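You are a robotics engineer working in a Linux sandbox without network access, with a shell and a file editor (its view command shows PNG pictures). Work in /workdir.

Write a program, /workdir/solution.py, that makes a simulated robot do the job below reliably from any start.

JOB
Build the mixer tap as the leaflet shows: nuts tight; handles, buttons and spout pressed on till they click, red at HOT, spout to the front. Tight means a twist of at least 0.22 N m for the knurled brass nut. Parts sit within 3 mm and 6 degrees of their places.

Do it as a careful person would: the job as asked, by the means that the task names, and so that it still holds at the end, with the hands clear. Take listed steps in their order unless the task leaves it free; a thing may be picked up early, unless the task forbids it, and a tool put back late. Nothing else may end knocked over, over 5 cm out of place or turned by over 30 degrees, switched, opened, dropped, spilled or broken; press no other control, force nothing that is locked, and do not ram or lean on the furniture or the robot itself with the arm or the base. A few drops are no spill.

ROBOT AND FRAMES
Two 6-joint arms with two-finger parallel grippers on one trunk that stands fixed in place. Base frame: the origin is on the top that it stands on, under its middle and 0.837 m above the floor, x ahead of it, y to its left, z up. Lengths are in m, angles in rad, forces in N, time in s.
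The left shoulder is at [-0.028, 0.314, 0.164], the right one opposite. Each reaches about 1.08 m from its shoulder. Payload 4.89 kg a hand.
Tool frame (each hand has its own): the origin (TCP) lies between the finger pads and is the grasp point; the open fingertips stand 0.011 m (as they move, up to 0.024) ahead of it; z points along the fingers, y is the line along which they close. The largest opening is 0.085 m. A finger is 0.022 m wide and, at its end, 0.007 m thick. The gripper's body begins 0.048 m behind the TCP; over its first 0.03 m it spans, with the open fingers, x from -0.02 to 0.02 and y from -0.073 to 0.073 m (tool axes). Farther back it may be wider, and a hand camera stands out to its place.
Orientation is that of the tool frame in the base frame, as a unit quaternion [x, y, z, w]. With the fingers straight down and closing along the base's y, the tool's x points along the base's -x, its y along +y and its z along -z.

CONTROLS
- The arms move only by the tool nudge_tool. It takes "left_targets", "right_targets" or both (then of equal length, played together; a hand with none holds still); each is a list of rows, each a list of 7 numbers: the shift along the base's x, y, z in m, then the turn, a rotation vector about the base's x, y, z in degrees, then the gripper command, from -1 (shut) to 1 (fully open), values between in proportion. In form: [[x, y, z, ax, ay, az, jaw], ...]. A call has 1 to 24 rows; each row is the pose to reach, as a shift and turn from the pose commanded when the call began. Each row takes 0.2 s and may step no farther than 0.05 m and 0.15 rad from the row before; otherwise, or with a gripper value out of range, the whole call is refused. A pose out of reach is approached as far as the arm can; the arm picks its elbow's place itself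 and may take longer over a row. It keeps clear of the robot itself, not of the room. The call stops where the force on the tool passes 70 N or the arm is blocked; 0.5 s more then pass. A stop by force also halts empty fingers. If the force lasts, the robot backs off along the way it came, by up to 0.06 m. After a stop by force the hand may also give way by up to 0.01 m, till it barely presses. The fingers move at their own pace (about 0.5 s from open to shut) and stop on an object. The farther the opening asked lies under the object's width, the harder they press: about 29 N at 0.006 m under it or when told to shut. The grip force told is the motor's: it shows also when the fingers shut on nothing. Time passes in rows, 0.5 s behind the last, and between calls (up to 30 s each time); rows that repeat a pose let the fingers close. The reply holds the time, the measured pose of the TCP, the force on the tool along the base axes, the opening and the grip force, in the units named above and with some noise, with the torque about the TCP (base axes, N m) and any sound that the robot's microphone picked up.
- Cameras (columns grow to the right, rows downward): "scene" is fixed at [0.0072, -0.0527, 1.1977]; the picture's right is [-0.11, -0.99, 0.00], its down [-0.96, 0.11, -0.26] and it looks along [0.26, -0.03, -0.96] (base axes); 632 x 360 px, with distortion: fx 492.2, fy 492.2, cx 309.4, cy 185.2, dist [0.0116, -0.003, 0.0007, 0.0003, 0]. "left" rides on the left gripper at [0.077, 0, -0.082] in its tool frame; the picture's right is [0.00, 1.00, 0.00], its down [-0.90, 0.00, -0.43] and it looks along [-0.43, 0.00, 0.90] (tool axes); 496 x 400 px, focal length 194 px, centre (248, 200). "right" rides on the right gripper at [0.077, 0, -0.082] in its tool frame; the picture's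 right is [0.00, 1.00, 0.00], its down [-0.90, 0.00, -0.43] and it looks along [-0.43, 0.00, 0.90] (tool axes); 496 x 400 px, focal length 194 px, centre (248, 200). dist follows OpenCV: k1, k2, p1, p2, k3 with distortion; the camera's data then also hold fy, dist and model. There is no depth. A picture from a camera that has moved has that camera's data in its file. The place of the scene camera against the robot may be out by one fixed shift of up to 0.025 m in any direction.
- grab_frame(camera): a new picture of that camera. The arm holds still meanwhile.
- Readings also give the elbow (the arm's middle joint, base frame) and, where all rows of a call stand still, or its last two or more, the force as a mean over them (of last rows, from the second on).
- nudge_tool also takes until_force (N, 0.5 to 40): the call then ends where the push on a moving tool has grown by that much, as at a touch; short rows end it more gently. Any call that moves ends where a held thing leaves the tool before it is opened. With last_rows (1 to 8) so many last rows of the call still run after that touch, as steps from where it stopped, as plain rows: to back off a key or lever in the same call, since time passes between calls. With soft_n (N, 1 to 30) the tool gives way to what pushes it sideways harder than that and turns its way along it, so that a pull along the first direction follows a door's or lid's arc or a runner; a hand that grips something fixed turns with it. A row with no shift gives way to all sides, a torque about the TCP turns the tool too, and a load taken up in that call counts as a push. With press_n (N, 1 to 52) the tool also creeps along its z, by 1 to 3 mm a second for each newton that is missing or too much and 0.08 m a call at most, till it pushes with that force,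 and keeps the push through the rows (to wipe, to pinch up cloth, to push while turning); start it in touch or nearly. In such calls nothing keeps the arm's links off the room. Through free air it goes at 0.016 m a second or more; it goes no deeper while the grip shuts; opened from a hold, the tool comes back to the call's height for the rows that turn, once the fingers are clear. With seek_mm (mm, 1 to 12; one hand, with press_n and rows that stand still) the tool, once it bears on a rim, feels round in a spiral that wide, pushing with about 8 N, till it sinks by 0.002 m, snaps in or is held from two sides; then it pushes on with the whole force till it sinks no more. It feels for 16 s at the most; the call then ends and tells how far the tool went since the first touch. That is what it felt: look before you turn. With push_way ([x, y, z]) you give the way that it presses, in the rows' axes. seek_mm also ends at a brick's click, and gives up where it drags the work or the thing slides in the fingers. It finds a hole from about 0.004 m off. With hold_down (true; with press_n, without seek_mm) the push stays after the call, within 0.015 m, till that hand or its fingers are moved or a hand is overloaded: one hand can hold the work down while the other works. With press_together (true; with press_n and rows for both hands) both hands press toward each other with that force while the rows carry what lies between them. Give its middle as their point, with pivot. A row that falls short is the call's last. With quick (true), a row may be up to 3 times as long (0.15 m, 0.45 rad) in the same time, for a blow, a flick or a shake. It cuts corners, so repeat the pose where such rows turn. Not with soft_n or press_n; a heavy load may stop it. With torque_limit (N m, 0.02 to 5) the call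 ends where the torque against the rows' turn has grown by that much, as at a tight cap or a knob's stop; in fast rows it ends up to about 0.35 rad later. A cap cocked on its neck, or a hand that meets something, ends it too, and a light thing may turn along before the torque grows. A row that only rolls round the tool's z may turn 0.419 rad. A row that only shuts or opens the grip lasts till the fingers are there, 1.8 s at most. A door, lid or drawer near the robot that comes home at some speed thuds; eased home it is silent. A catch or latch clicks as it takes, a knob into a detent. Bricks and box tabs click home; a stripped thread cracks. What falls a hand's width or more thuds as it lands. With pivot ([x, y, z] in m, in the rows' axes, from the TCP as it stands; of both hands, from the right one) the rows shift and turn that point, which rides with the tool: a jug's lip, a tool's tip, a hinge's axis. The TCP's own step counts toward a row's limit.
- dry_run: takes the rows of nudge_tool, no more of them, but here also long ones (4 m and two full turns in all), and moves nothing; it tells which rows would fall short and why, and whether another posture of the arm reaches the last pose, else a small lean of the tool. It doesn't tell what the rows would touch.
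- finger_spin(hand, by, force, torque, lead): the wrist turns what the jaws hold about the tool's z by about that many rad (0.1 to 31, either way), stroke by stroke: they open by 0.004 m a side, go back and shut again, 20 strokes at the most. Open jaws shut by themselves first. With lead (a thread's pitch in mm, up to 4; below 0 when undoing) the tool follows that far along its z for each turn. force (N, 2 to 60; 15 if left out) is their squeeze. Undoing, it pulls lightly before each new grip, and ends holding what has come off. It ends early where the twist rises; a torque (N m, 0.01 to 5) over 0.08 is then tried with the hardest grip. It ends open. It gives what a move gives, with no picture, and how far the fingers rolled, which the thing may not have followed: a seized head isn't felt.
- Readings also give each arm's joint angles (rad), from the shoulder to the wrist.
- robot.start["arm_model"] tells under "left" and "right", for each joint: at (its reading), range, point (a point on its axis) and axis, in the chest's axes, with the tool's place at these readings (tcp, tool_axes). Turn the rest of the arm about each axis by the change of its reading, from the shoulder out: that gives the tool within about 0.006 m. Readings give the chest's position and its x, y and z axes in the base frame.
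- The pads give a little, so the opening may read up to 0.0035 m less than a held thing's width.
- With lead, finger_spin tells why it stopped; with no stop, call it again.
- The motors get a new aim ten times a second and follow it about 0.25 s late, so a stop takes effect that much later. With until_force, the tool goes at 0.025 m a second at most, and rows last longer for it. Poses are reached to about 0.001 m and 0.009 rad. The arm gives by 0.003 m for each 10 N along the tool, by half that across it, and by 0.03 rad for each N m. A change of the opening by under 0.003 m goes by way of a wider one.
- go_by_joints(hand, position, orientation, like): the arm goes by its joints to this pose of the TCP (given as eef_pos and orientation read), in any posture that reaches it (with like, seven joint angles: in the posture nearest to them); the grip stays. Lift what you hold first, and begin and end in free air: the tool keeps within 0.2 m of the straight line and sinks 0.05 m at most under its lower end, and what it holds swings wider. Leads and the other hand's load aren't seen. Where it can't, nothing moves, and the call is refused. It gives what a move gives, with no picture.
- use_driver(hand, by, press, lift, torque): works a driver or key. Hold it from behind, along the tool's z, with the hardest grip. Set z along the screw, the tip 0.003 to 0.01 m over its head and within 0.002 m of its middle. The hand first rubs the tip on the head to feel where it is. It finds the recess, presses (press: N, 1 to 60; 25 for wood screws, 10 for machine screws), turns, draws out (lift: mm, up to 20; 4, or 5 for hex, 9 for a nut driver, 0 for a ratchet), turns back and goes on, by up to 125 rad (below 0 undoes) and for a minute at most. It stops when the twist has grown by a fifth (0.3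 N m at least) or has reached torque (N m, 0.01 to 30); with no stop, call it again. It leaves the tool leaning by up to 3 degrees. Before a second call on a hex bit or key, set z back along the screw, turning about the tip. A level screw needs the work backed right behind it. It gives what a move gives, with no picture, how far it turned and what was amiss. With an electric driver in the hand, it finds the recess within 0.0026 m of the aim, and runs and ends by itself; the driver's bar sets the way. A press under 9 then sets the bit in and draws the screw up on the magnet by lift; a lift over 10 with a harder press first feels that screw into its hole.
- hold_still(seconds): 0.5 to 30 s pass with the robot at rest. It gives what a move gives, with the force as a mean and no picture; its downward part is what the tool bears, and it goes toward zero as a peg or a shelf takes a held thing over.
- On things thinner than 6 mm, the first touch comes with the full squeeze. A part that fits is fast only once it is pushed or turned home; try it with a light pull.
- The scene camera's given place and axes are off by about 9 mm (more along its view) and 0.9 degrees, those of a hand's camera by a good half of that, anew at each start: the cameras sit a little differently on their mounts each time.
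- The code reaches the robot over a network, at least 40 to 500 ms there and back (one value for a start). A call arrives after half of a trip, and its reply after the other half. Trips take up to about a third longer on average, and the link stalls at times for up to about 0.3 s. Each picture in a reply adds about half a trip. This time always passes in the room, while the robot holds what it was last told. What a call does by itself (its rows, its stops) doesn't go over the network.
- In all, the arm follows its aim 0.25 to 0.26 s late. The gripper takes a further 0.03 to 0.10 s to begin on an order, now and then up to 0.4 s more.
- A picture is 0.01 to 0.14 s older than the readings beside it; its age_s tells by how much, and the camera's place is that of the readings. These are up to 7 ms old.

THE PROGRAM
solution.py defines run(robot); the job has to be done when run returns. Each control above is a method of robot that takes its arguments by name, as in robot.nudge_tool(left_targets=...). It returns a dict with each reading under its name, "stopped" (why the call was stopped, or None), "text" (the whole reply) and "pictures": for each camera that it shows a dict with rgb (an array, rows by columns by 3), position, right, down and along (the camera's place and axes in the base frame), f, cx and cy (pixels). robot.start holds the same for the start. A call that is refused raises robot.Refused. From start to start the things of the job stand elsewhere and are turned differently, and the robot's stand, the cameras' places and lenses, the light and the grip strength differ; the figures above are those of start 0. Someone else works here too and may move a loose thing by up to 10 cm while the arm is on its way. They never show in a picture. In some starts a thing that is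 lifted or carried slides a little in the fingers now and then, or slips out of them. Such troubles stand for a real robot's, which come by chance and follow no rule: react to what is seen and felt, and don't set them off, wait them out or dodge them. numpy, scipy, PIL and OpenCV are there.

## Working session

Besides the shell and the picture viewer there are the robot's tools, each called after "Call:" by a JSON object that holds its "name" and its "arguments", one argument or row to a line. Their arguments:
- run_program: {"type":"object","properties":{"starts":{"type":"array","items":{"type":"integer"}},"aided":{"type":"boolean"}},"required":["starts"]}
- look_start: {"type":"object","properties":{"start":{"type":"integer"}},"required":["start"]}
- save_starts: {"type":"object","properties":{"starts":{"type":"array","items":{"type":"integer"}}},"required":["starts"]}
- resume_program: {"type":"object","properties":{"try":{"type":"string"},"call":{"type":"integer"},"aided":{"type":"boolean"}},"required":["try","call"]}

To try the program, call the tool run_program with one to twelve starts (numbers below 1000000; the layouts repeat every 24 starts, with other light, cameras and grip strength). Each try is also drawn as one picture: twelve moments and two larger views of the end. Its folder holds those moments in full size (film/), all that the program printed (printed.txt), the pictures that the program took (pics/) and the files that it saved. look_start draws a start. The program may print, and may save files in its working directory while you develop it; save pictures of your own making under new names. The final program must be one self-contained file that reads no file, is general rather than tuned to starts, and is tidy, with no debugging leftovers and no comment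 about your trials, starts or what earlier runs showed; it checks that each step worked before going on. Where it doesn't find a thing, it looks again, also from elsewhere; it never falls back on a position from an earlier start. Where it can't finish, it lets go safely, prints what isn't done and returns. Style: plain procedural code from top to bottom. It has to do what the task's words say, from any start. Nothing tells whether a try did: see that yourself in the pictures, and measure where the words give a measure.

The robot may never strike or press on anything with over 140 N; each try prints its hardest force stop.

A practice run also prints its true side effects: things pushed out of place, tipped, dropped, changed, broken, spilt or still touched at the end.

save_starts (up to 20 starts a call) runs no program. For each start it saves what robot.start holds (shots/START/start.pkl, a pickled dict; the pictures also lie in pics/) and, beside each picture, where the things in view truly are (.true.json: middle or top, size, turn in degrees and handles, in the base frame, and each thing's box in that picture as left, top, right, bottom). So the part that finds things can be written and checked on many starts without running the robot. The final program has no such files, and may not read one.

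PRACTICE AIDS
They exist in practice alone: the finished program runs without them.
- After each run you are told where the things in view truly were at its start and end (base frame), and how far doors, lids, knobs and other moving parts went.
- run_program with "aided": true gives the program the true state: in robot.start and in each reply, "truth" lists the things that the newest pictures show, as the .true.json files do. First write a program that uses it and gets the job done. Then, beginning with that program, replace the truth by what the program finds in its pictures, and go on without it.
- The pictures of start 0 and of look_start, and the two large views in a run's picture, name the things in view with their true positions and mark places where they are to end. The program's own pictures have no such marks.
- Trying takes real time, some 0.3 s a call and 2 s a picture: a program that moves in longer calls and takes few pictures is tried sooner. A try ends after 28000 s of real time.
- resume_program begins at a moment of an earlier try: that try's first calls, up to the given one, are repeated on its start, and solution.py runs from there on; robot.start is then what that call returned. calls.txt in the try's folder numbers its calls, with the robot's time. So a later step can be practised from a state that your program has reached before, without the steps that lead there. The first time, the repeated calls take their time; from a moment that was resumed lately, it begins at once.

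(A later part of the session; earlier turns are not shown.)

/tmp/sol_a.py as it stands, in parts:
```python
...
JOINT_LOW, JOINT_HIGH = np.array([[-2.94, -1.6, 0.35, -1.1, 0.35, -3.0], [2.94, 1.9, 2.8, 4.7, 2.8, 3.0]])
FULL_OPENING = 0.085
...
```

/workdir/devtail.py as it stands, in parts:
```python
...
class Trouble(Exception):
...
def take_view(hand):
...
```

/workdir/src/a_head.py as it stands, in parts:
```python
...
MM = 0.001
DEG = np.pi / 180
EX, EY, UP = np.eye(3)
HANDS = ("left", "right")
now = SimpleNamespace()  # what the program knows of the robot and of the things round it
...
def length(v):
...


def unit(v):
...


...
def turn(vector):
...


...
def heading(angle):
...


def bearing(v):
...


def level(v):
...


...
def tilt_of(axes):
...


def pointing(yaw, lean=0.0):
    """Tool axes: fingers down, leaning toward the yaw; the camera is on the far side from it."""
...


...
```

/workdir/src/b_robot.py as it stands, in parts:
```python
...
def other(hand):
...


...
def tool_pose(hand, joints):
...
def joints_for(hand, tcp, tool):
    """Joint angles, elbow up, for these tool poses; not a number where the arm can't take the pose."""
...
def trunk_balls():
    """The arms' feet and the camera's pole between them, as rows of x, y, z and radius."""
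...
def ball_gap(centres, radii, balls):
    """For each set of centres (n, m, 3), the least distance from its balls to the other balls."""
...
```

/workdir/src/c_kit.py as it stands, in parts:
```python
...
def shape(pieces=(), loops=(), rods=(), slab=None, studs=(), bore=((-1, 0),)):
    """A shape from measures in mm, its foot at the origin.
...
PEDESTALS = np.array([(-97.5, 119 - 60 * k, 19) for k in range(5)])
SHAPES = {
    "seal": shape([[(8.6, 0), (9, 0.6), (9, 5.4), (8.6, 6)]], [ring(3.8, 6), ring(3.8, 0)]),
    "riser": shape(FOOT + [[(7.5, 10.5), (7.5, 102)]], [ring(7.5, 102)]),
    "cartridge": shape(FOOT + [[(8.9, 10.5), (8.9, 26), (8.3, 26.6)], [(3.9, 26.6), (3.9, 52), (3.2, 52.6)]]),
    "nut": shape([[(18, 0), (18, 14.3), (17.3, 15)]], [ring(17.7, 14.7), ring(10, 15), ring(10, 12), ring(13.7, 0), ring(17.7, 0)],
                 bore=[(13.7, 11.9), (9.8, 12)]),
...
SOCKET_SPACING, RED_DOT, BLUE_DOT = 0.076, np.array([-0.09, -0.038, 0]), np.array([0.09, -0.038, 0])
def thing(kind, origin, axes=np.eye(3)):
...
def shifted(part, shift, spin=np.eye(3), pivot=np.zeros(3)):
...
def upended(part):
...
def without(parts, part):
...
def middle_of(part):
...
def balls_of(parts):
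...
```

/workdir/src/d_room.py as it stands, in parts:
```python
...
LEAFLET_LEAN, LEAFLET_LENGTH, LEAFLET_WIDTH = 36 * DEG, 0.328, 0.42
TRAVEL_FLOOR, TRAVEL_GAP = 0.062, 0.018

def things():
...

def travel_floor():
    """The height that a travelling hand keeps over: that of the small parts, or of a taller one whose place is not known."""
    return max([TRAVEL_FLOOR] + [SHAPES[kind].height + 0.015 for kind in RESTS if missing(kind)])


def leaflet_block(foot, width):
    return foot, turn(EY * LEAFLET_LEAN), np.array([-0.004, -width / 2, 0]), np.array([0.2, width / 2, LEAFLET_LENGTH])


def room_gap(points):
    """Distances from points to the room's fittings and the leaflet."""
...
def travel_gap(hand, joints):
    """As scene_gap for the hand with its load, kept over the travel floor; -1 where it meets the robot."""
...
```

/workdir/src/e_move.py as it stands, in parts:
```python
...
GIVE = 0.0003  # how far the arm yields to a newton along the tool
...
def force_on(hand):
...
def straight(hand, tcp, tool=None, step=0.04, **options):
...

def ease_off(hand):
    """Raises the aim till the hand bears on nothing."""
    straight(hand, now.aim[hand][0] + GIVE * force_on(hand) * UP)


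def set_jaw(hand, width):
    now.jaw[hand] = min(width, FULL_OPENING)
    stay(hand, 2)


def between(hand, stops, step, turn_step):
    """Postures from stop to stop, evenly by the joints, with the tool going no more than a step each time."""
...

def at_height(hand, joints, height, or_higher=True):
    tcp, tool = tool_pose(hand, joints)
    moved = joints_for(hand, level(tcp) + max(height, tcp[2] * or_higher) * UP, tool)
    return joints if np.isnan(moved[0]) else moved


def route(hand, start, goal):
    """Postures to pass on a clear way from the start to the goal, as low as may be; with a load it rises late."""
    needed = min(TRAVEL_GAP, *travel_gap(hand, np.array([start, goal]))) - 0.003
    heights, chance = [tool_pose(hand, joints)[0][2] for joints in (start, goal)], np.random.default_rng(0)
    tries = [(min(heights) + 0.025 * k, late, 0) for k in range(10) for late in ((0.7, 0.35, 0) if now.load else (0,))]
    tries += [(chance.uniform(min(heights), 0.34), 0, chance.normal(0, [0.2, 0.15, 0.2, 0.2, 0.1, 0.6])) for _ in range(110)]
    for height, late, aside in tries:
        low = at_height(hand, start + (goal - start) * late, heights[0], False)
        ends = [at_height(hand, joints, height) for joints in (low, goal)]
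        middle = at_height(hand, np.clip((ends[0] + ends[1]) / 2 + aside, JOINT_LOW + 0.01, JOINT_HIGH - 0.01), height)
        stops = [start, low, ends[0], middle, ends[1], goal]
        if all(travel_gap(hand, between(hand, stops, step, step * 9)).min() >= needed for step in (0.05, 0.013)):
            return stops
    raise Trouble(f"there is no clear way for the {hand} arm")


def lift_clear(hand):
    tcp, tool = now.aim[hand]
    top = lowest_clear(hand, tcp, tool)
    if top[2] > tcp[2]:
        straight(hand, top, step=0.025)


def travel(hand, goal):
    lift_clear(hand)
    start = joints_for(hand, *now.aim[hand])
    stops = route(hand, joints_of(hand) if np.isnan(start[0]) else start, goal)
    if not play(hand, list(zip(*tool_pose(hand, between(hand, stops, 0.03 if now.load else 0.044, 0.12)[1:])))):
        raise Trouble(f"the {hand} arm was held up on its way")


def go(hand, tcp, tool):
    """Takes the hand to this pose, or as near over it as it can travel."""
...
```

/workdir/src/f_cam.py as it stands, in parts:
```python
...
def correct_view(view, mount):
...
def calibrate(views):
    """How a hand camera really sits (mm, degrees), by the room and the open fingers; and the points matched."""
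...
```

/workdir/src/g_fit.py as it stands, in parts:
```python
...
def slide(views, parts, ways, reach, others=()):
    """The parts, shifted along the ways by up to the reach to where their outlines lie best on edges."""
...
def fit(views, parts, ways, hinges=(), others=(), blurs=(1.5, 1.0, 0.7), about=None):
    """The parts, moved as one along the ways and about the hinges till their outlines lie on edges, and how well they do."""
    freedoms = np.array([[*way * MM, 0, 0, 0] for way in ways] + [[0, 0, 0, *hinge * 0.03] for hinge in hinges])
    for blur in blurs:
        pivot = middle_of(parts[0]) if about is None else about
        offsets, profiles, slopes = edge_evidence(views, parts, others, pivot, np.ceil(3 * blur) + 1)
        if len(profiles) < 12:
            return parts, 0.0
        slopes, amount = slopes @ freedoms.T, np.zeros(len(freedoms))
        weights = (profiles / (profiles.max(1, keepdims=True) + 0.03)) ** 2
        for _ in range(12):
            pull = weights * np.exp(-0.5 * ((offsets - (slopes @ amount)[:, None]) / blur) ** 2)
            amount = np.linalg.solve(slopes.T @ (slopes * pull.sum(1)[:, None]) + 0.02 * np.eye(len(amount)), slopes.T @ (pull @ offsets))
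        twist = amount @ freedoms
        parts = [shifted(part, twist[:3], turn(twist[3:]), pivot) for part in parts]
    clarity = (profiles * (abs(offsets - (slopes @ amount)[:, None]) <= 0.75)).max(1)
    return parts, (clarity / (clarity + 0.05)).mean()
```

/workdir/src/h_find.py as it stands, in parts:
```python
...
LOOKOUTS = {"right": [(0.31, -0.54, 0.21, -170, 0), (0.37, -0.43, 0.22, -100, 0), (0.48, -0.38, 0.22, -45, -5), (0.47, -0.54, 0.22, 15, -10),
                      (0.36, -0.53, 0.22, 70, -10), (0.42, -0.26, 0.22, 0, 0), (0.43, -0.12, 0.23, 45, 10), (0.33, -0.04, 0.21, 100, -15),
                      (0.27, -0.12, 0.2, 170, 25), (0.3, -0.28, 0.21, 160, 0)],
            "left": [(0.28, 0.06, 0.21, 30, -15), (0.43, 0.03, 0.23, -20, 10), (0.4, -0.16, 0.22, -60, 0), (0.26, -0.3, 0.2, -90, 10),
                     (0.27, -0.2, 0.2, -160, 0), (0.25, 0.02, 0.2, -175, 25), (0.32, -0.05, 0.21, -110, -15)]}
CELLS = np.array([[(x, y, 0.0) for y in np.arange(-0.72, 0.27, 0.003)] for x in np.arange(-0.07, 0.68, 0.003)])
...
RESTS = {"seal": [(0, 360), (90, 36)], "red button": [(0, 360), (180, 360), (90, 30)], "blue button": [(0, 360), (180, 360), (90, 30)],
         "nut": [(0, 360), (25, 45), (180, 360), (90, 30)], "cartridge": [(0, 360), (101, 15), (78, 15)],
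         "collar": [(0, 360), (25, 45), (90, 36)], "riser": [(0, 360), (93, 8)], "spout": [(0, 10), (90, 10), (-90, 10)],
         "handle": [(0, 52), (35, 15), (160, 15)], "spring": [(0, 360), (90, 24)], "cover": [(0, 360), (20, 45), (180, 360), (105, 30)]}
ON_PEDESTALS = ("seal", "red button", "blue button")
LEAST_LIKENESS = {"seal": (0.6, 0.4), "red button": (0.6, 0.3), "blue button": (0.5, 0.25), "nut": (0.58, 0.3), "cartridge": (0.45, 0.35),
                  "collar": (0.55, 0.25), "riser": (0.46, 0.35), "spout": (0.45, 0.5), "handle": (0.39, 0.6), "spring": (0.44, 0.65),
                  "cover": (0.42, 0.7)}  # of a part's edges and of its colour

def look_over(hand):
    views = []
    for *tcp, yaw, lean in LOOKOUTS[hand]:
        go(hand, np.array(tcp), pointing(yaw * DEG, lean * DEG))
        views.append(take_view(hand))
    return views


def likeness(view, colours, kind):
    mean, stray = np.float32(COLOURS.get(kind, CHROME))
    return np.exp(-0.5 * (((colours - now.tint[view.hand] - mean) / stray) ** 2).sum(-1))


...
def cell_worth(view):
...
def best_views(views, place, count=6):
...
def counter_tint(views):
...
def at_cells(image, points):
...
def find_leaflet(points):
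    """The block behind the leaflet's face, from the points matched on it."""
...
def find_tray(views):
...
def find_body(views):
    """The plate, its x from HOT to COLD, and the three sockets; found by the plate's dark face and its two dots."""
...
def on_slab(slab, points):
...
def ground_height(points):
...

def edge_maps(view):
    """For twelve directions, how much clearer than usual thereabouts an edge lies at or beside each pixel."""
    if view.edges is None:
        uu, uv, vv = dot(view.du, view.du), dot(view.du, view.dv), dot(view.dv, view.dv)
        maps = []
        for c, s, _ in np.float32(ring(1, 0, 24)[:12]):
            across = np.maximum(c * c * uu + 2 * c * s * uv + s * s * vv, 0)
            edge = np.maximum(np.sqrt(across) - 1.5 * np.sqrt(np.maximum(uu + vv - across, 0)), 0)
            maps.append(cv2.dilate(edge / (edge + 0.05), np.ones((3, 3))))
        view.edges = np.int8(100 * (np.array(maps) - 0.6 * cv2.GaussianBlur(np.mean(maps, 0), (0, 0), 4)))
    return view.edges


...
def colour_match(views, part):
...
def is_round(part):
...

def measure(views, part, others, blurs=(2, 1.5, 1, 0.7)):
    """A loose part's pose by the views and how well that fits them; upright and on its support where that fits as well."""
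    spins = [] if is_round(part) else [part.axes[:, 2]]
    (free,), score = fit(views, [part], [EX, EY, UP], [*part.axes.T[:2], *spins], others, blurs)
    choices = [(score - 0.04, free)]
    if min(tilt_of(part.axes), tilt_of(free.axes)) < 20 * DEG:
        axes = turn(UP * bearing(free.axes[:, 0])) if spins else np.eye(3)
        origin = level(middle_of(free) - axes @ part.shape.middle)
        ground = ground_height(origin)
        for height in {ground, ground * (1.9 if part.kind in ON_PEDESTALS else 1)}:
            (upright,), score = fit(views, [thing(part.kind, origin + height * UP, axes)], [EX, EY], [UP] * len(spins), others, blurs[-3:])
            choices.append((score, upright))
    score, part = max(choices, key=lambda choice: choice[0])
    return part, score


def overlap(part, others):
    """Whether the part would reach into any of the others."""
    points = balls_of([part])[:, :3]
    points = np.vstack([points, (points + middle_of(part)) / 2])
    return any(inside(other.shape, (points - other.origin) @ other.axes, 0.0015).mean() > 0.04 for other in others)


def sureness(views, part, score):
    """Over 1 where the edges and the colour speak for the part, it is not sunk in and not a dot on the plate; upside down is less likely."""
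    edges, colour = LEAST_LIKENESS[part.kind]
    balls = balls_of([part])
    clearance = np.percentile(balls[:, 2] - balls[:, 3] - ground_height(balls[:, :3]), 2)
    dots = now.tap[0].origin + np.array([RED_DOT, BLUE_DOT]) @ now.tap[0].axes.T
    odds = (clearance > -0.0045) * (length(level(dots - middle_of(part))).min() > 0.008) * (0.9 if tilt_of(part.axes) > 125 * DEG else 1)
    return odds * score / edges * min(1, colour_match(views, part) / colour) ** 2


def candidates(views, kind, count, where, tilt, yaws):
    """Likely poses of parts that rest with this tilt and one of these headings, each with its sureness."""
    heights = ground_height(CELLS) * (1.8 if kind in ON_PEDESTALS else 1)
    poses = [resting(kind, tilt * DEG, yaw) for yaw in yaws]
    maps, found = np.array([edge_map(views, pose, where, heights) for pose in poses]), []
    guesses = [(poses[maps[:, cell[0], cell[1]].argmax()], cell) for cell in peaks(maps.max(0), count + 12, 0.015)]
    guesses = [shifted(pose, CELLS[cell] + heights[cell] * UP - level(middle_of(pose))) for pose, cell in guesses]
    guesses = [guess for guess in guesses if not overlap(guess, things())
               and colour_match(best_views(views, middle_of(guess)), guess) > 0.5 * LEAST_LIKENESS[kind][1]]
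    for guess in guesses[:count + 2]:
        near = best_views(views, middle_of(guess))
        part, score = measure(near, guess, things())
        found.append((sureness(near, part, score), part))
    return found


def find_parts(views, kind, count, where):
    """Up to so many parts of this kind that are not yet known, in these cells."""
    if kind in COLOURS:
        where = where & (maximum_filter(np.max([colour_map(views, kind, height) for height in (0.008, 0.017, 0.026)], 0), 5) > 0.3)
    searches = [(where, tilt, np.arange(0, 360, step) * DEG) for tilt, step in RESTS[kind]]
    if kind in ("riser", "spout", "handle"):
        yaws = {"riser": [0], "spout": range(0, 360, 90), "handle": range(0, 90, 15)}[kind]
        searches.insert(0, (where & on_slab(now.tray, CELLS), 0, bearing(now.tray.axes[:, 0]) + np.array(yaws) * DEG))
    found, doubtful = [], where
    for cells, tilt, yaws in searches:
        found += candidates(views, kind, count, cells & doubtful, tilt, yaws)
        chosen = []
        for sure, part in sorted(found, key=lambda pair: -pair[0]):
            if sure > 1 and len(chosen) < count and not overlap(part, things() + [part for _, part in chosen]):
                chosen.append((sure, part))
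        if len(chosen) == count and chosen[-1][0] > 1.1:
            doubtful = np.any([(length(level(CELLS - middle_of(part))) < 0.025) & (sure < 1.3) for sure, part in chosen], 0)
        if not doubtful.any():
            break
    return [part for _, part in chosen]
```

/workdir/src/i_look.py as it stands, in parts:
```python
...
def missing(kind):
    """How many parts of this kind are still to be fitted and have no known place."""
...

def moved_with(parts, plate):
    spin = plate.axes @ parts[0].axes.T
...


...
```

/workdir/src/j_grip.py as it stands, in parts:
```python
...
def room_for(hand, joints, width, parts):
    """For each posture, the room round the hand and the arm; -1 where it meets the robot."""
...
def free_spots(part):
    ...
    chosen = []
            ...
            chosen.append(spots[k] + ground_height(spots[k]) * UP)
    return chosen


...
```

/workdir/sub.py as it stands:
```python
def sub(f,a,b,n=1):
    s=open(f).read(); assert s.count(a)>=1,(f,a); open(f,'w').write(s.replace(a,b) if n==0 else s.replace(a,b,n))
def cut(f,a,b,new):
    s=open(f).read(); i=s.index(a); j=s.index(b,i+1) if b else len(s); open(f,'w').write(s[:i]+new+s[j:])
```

```bash
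cd /workdir
cat > /tmp/ed1.py <<'EOF'
from sub import *
# ---- room
sub('src/d_room.py','TRAVEL_FLOOR, TRAVEL_GAP = 0.062, 0.018','TRAVEL_FLOOR, CARRY_FLOOR, TRAVEL_GAP = 0.062, 0.008, 0.018')
cut('src/d_room.py','def travel_floor','def leaflet_block','''def travel_floor():
    """The height that a hand travels over: above the small parts, but low with a load; and above any part whose place is not known."""
    return max([CARRY_FLOOR if now.load else TRAVEL_FLOOR] + [SHAPES[kind].height + 0.025 for kind in RESTS if missing(kind)])


''')
# ---- move
cut('src/e_move.py','def ease_off','def set_jaw','''def ease_off(hand):
    """Shifts the aim till the hand bears on nothing."""
    straight(hand, now.aim[hand][0] + GIVE * force_on(hand) * [0.5, 0.5, 1])


''')
cut('src/e_move.py','def route','def lift_clear','''def low_ways(hand, start, goal, needed):
    """Ways from the start to the goal that rise only where something asks for it, the lowest first."""
    tcps, tools = tool_pose(hand, between(hand, [start, goal], 0.024, 0.11))
    bow, ways = np.sin(np.linspace(0, np.pi, len(tcps)))[:, None] * unit(np.cross(UP, tcps[-1] - tcps[0])), []
    for bulge in (0, 0.05, -0.05):
        places, low = level(tcps) + bulge * bow + tcps[[0, -1], 2].min() * UP, np.ones(len(tcps), bool)
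        while low.any() and places[:, 2].max() < 0.4:
            postures = joints_for(hand, places[low], tools[low])
            low[low] = np.isnan(postures[:, 0]) | (travel_gap(hand, np.nan_to_num(postures)) < needed + 0.002)
            places[low, 2] += 0.01
        places[:, 2] = (places[:, 2] - np.maximum(cdist(level(places), level(places)) - 0.03, 0)).max(1)
        postures = joints_for(hand, places, tools)
        if not low.any() and (abs(np.diff(postures, axis=0)) < 0.6).all():
            ways.append((places[:, 2].mean() + 0.1 * abs(bulge), [start, *postures, goal]))
    return [stops for _, stops in sorted(ways, key=lambda way: way[0])]


def high_ways(hand, start, goal):
    """Ways from the start to the goal, each at one height: straight ones from low to high, then roundabout ones."""
    least, chance = min(tool_pose(hand, joints)[0][2] for joints in (start, goal)), np.random.default_rng(0)
    tries = [(least + 0.025 * k, 0) for k in range(11)]
    tries += [(chance.uniform(least, 0.34), chance.normal(0, [0.2, 0.15, 0.2, 0.2, 0.1, 0.6])) for _ in range(110)]
    for height, aside in tries:
        ends = [at_height(hand, joints, height) for joints in (start, goal)]
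        middle = at_height(hand, np.clip((ends[0] + ends[1]) / 2 + aside, JOINT_LOW + 0.01, JOINT_HIGH - 0.01), height)
        yield [start, ends[0], middle, ends[1], goal]


def route(hand, start, goal):
    """Postures to pass on a clear way from the start to the goal. A load is carried low, so that it would not fall far."""
    needed = min(TRAVEL_GAP, *travel_gap(hand, np.array([start, goal]))) - 0.003
    for stops in itertools.chain(low_ways(hand, start, goal, needed) if now.load else [], high_ways(hand, start, goal)):
        if all(travel_gap(hand, between(hand, stops, step, step * 9)).min() >= needed for step in (0.05, 0.013)):
            return stops
    raise Trouble(f"there is no clear way for the {hand} arm")


''')
cut('src/e_move.py','def at_height','def low_ways','''def at_height(hand, joints, height):
    tcp, tool = tool_pose(hand, joints)
    moved = joints_for(hand, level(tcp) + max(height, tcp[2]) * UP, tool)
    return joints if np.isnan(moved[0]) else moved


''')
sub('src/e_move.py','0.03 if now.load else 0.044','0.036 if now.load else 0.044')
sub('src/g_fit.py',"for hinge in hinges])\n","for hinge in hinges]).reshape(-1, 6)\n")
# ---- find
f='src/h_find.py'
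sub(f,'"handle": [(0, 52), (35, 15), (160, 15)]','"handle": [(0, 52), (49.5, 15), (154, 15)]')
sub(f,'ON_PEDESTALS = ("seal", "red button", "blue button")','ON_PEDESTALS, REVERSIBLE = ("seal", "red button", "blue button"), ("seal", "collar", "spring")')
cut(f,'def look_over','def likeness','''def look_over(hand):
    """Views of the whole top; each later round takes them from a little elsewhere."""
    views = []
    for lookout in LOOKOUTS[hand]:
        *tcp, yaw, lean = lookout + now.chance.uniform(-1, 1, 5) * [0.02, 0.02, 0.015, 20, 5] * bool(now.tint)
        views += views_from(hand, np.array(tcp), pointing(yaw * DEG, lean * DEG))
    return views


''')
sub(f,'def edge_maps(view):','''def support_height(kind, points):
    """The height at which a part of this kind stands at these places."""
    pedestals = now.tray.origin + PEDESTALS * MM @ now.tray.axes.T
    raised = (length(level(points[..., None, :] - pedestals)).min(-1) < 0.012) & (kind in ON_PEDESTALS)
    return np.where(raised, pedestals[0, 2], ground_height(points))


def edge_maps(view):''')
cut(f,'def measure','def overlap','''def rests_upended(part):
    return (180, 360) in RESTS[part.kind]


def measure(views, part, others, blurs=(2, 1.5, 1, 0.7)):
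    """A loose part's pose by the views and how well that fits them; flat on its support where that fits as well."""
    spins = [] if is_round(part) else [part.axes[:, 2]]
    (free,), score = fit(views, [part], [EX, EY, UP], [*part.axes.T[:2], *spins], others, blurs)
    choices = [(score - 0.04, upended(free) if part.kind in REVERSIBLE and free.axes[2, 2] < 0 else free)]
    if max(abs(part.axes[2, 2]), abs(free.axes[2, 2])) > np.cos(20 * DEG):
        axes = turn(UP * bearing(free.axes[:, 0])) if spins else np.eye(3)
        origin = level(middle_of(free) - axes @ part.shape.middle)
        upright = thing(part.kind, origin + support_height(part.kind, origin) * UP, axes)
        for flat, doubt in [(upright, 0)] + [(upended(upright), 0.02)] * rests_upended(part):
            (flat,), score = fit(views, [flat], [EX, EY], [UP] * len(spins), others, blurs[-3:])
            choices.append((score - doubt, flat))
    score, part = max(choices, key=lambda choice: choice[0])
    return part, score


''')
cut(f,'def sureness','def candidates','''def sureness(views, part, score):
    """Over 1 where the edges and the colour speak for the part and it can be where it seems to be."""
    edges, colour = LEAST_LIKENESS[part.kind]
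    balls, dots = balls_of([part]), now.tap[0].origin + np.array([RED_DOT, BLUE_DOT]) @ now.tap[0].axes.T
    clearances = balls[:, 2] - balls[:, 3] - ground_height(balls[:, :3])
    if np.percentile(clearances, 2) < -0.0045 or part.kind in ON_PEDESTALS and length(level(dots - middle_of(part))).min() < 0.008:
        return 0.0
    floats = clearances.min() > 0.0035 and ball_gap(balls[None, :, :3], balls[:, 3], balls_of(things()))[0] > 0.006
    mirages = sum(each.kind == part.kind and length(middle_of(each) - middle_of(part)) < 0.015 for each in now.mirages)
    odds = 0.6 ** floats * 0.85 ** mirages * 0.95 ** (tilt_of(part.axes) > 125 * DEG)
    return odds * score / edges * min(1, colour_match(views, part) / colour) ** 2


''')
sub(f,'heights = ground_height(CELLS) * (1.8 if kind in ON_PEDESTALS else 1)','heights = support_height(kind, CELLS)')
sub(f,'''"""Up to so many parts of this kind that are not yet known, in these cells."""''','''"""What may be parts of this kind in these cells, each with its sureness, the surest first; the search ends with so many sure ones."""''')
sub(f,'if sure > 1 and len(chosen) < count and not overlap','if sure > 0.7 and not overlap')
sub(f,'if len(chosen) == count and chosen[-1][0] > 1.1:','if len(chosen) >= count and chosen[count - 1][0] > 1.1:')
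sub(f,'for sure, part in chosen], 0)','for sure, part in chosen[:count]], 0)')
sub(f,'    return [part for _, part in chosen]\n','    return chosen\n')
# ---- look
f='src/i_look.py'
cut(f,'def moved_with','',"""def moved_with(parts, before, after):
    return [shifted(part, after.origin - before.origin, after.axes @ before.axes.T, before.origin) for part in parts]


def refit_tap(views):
    \"\"\"Follows the tap where it has slid a little. Tells whether it is there.\"\"\"
    tap = slide(views, now.tap, [EX, EY], 0.005)
    tap, score = fit(views, tap, [EX, EY], [UP], blurs=(2, 1, 0.7))
    if score > 0.4:
        now.tap = tap
    return score > 0.4


def refit_tray(views):
    \"\"\"Follows the tray, and what lies on it, where it has clearly slid. Tells whether it is there.\"\"\"
    before = fit(views, [now.tray], [], blurs=(0.7,))[1]
    (tray,), score = fit(views, slide(views, [now.tray], [EX, EY], 0.008), [EX, EY], [UP], blurs=(3, 1.5, 1, 0.7))
    if score > max(before + 0.08, 0.3):
        now.loose = [moved_with([part], now.tray, tray)[0] if on_slab(now.tray, middle_of(part)) else part for part in now.loose]
        now.tray = tray
    return max(before, score) > 0.3


def take_stock(views, bar, place=None):
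    \"\"\"Measures anew the loose parts that the views show, all or those near a place, and takes in missing ones that are surer than the bar.

    Gives the hunches: what looks like a missing part, but not surely enough.
    \"\"\"
    sight, hunches = sum(cell_worth(view) for view in views), []
    for part in now.loose:
        middle = middle_of(part)
        if at_cells(sight, middle[None])[0] > 1.2 and (place is None or length(level(middle - place)) < 0.1):
            now.loose, near = without(now.loose, part), best_views(views, middle)
            part, score = measure(near, part, things())
            now.loose += [part] * bool(sureness(near, part, score) > 0.9)
    open_top = (room_gap(CELLS + 0.01 * UP) > 0) & (length(CELLS[..., None, :] - trunk_balls()[[0, 4, 8], :3]).min(-1) > 0.08)
    for kind in filter(missing, RESTS):
        found = find_parts(views, kind, missing(kind), (sight > 0.3) & open_top)
        now.loose += [part for sure, part in found if sure > bar][:missing(kind)]
        hunches += [part for sure, part in found if sure <= bar][:3]
    return hunches


def survey(earlier=()):
    \"\"\"Looks over the whole top with both hands' cameras, then closely at each hunch.

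    The first time, it also finds how the cameras sit, and the leaflet.
    \"\"\"
    views = {hand: look_over(hand) for hand in ([now.busy] if now.load else ["right", "left"])}
    if not now.tint:
        points, tint = [], {}
        for hand in HANDS:
            now.mount[hand], matched = calibrate(views[hand])
            tint[hand] = counter_tint([correct_view(view, now.mount[hand]) for view in views[hand]])
            points.append(matched)
        now.tint, now.leaflet = tint, find_leaflet(np.vstack(points))
    views = sum(views.values(), list(earlier))
    if not now.tray or not refit_tray(views):
        now.tray = find_tray(views)
    if not now.tap:
        now.tap = find_body(views)
    elif not refit_tap(best_views(views, now.tap[0].origin)):
        now.tap = moved_with(now.tap, now.tap[0], find_body(views)[0])
    for hunch in take_stock(views, 1.0):
        close = views_round(middle_of(hunch)) if missing(hunch.kind) else []
        if close:
            take_stock(close, 0.9, middle_of(hunch))


def look_again(place, views):
    \"\"\"Takes stock of a place by these views of it; if a thing is then missing, looks over the whole top.\"\"\"
    near = lambda part, reach: length(level(part.origin - place)) < reach
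    if views and (not near(now.tray, 0.2) or refit_tray(views)) and (not near(now.tap[0], 0.15) or refit_tap(views)):
        take_stock(views, 1.15, place)
        if not any(map(missing, RESTS)):
            return
    survey(views)


def view_from(hand, tcp, tool):
    \"\"\"A view from this pose, or from as near over it as there is room.\"\"\"
    go(hand, tcp, tool)
    return take_view(hand)


def views_from(hand, tcp, tool):
    \"\"\"The view from this pose in a list, which is empty if the hand does not get there.\"\"\"
    try:
        return [view_from(hand, tcp, tool)]
    except Trouble:
        lift_clear(now.busy)
        return []


def views_round(place, count=4):
    \"\"\"Views of a place from several sides, by whichever hand gets there.\"\"\"
    views, yaws = [], bearing(now.aim[now.busy][1][:, 0]) + np.pi + np.array([0, 90, 180, 270, 45, 135, 225, 315]) * DEG
    for hand, (back, height), yaw in itertools.product([now.busy] + [other(now.busy)] * (not now.load), [(0.04, 0.15), (0.09, 0.2)], yaws):
        tcp, tool = level(place) - back * heading(yaw) + max(height, place[2] + 0.08) * UP, pointing(yaw)
        joints = joints_for(hand, tcp, tool)[None]
        if len(views) < count and not np.isnan(joints[0, 0]) and room_for(hand, joints, FULL_OPENING, [])[0] > 0.015:
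            views += views_from(hand, tcp, tool)
    return views
""")
EOF
python3 /tmp/ed1.py
```

```text
(no output)
```

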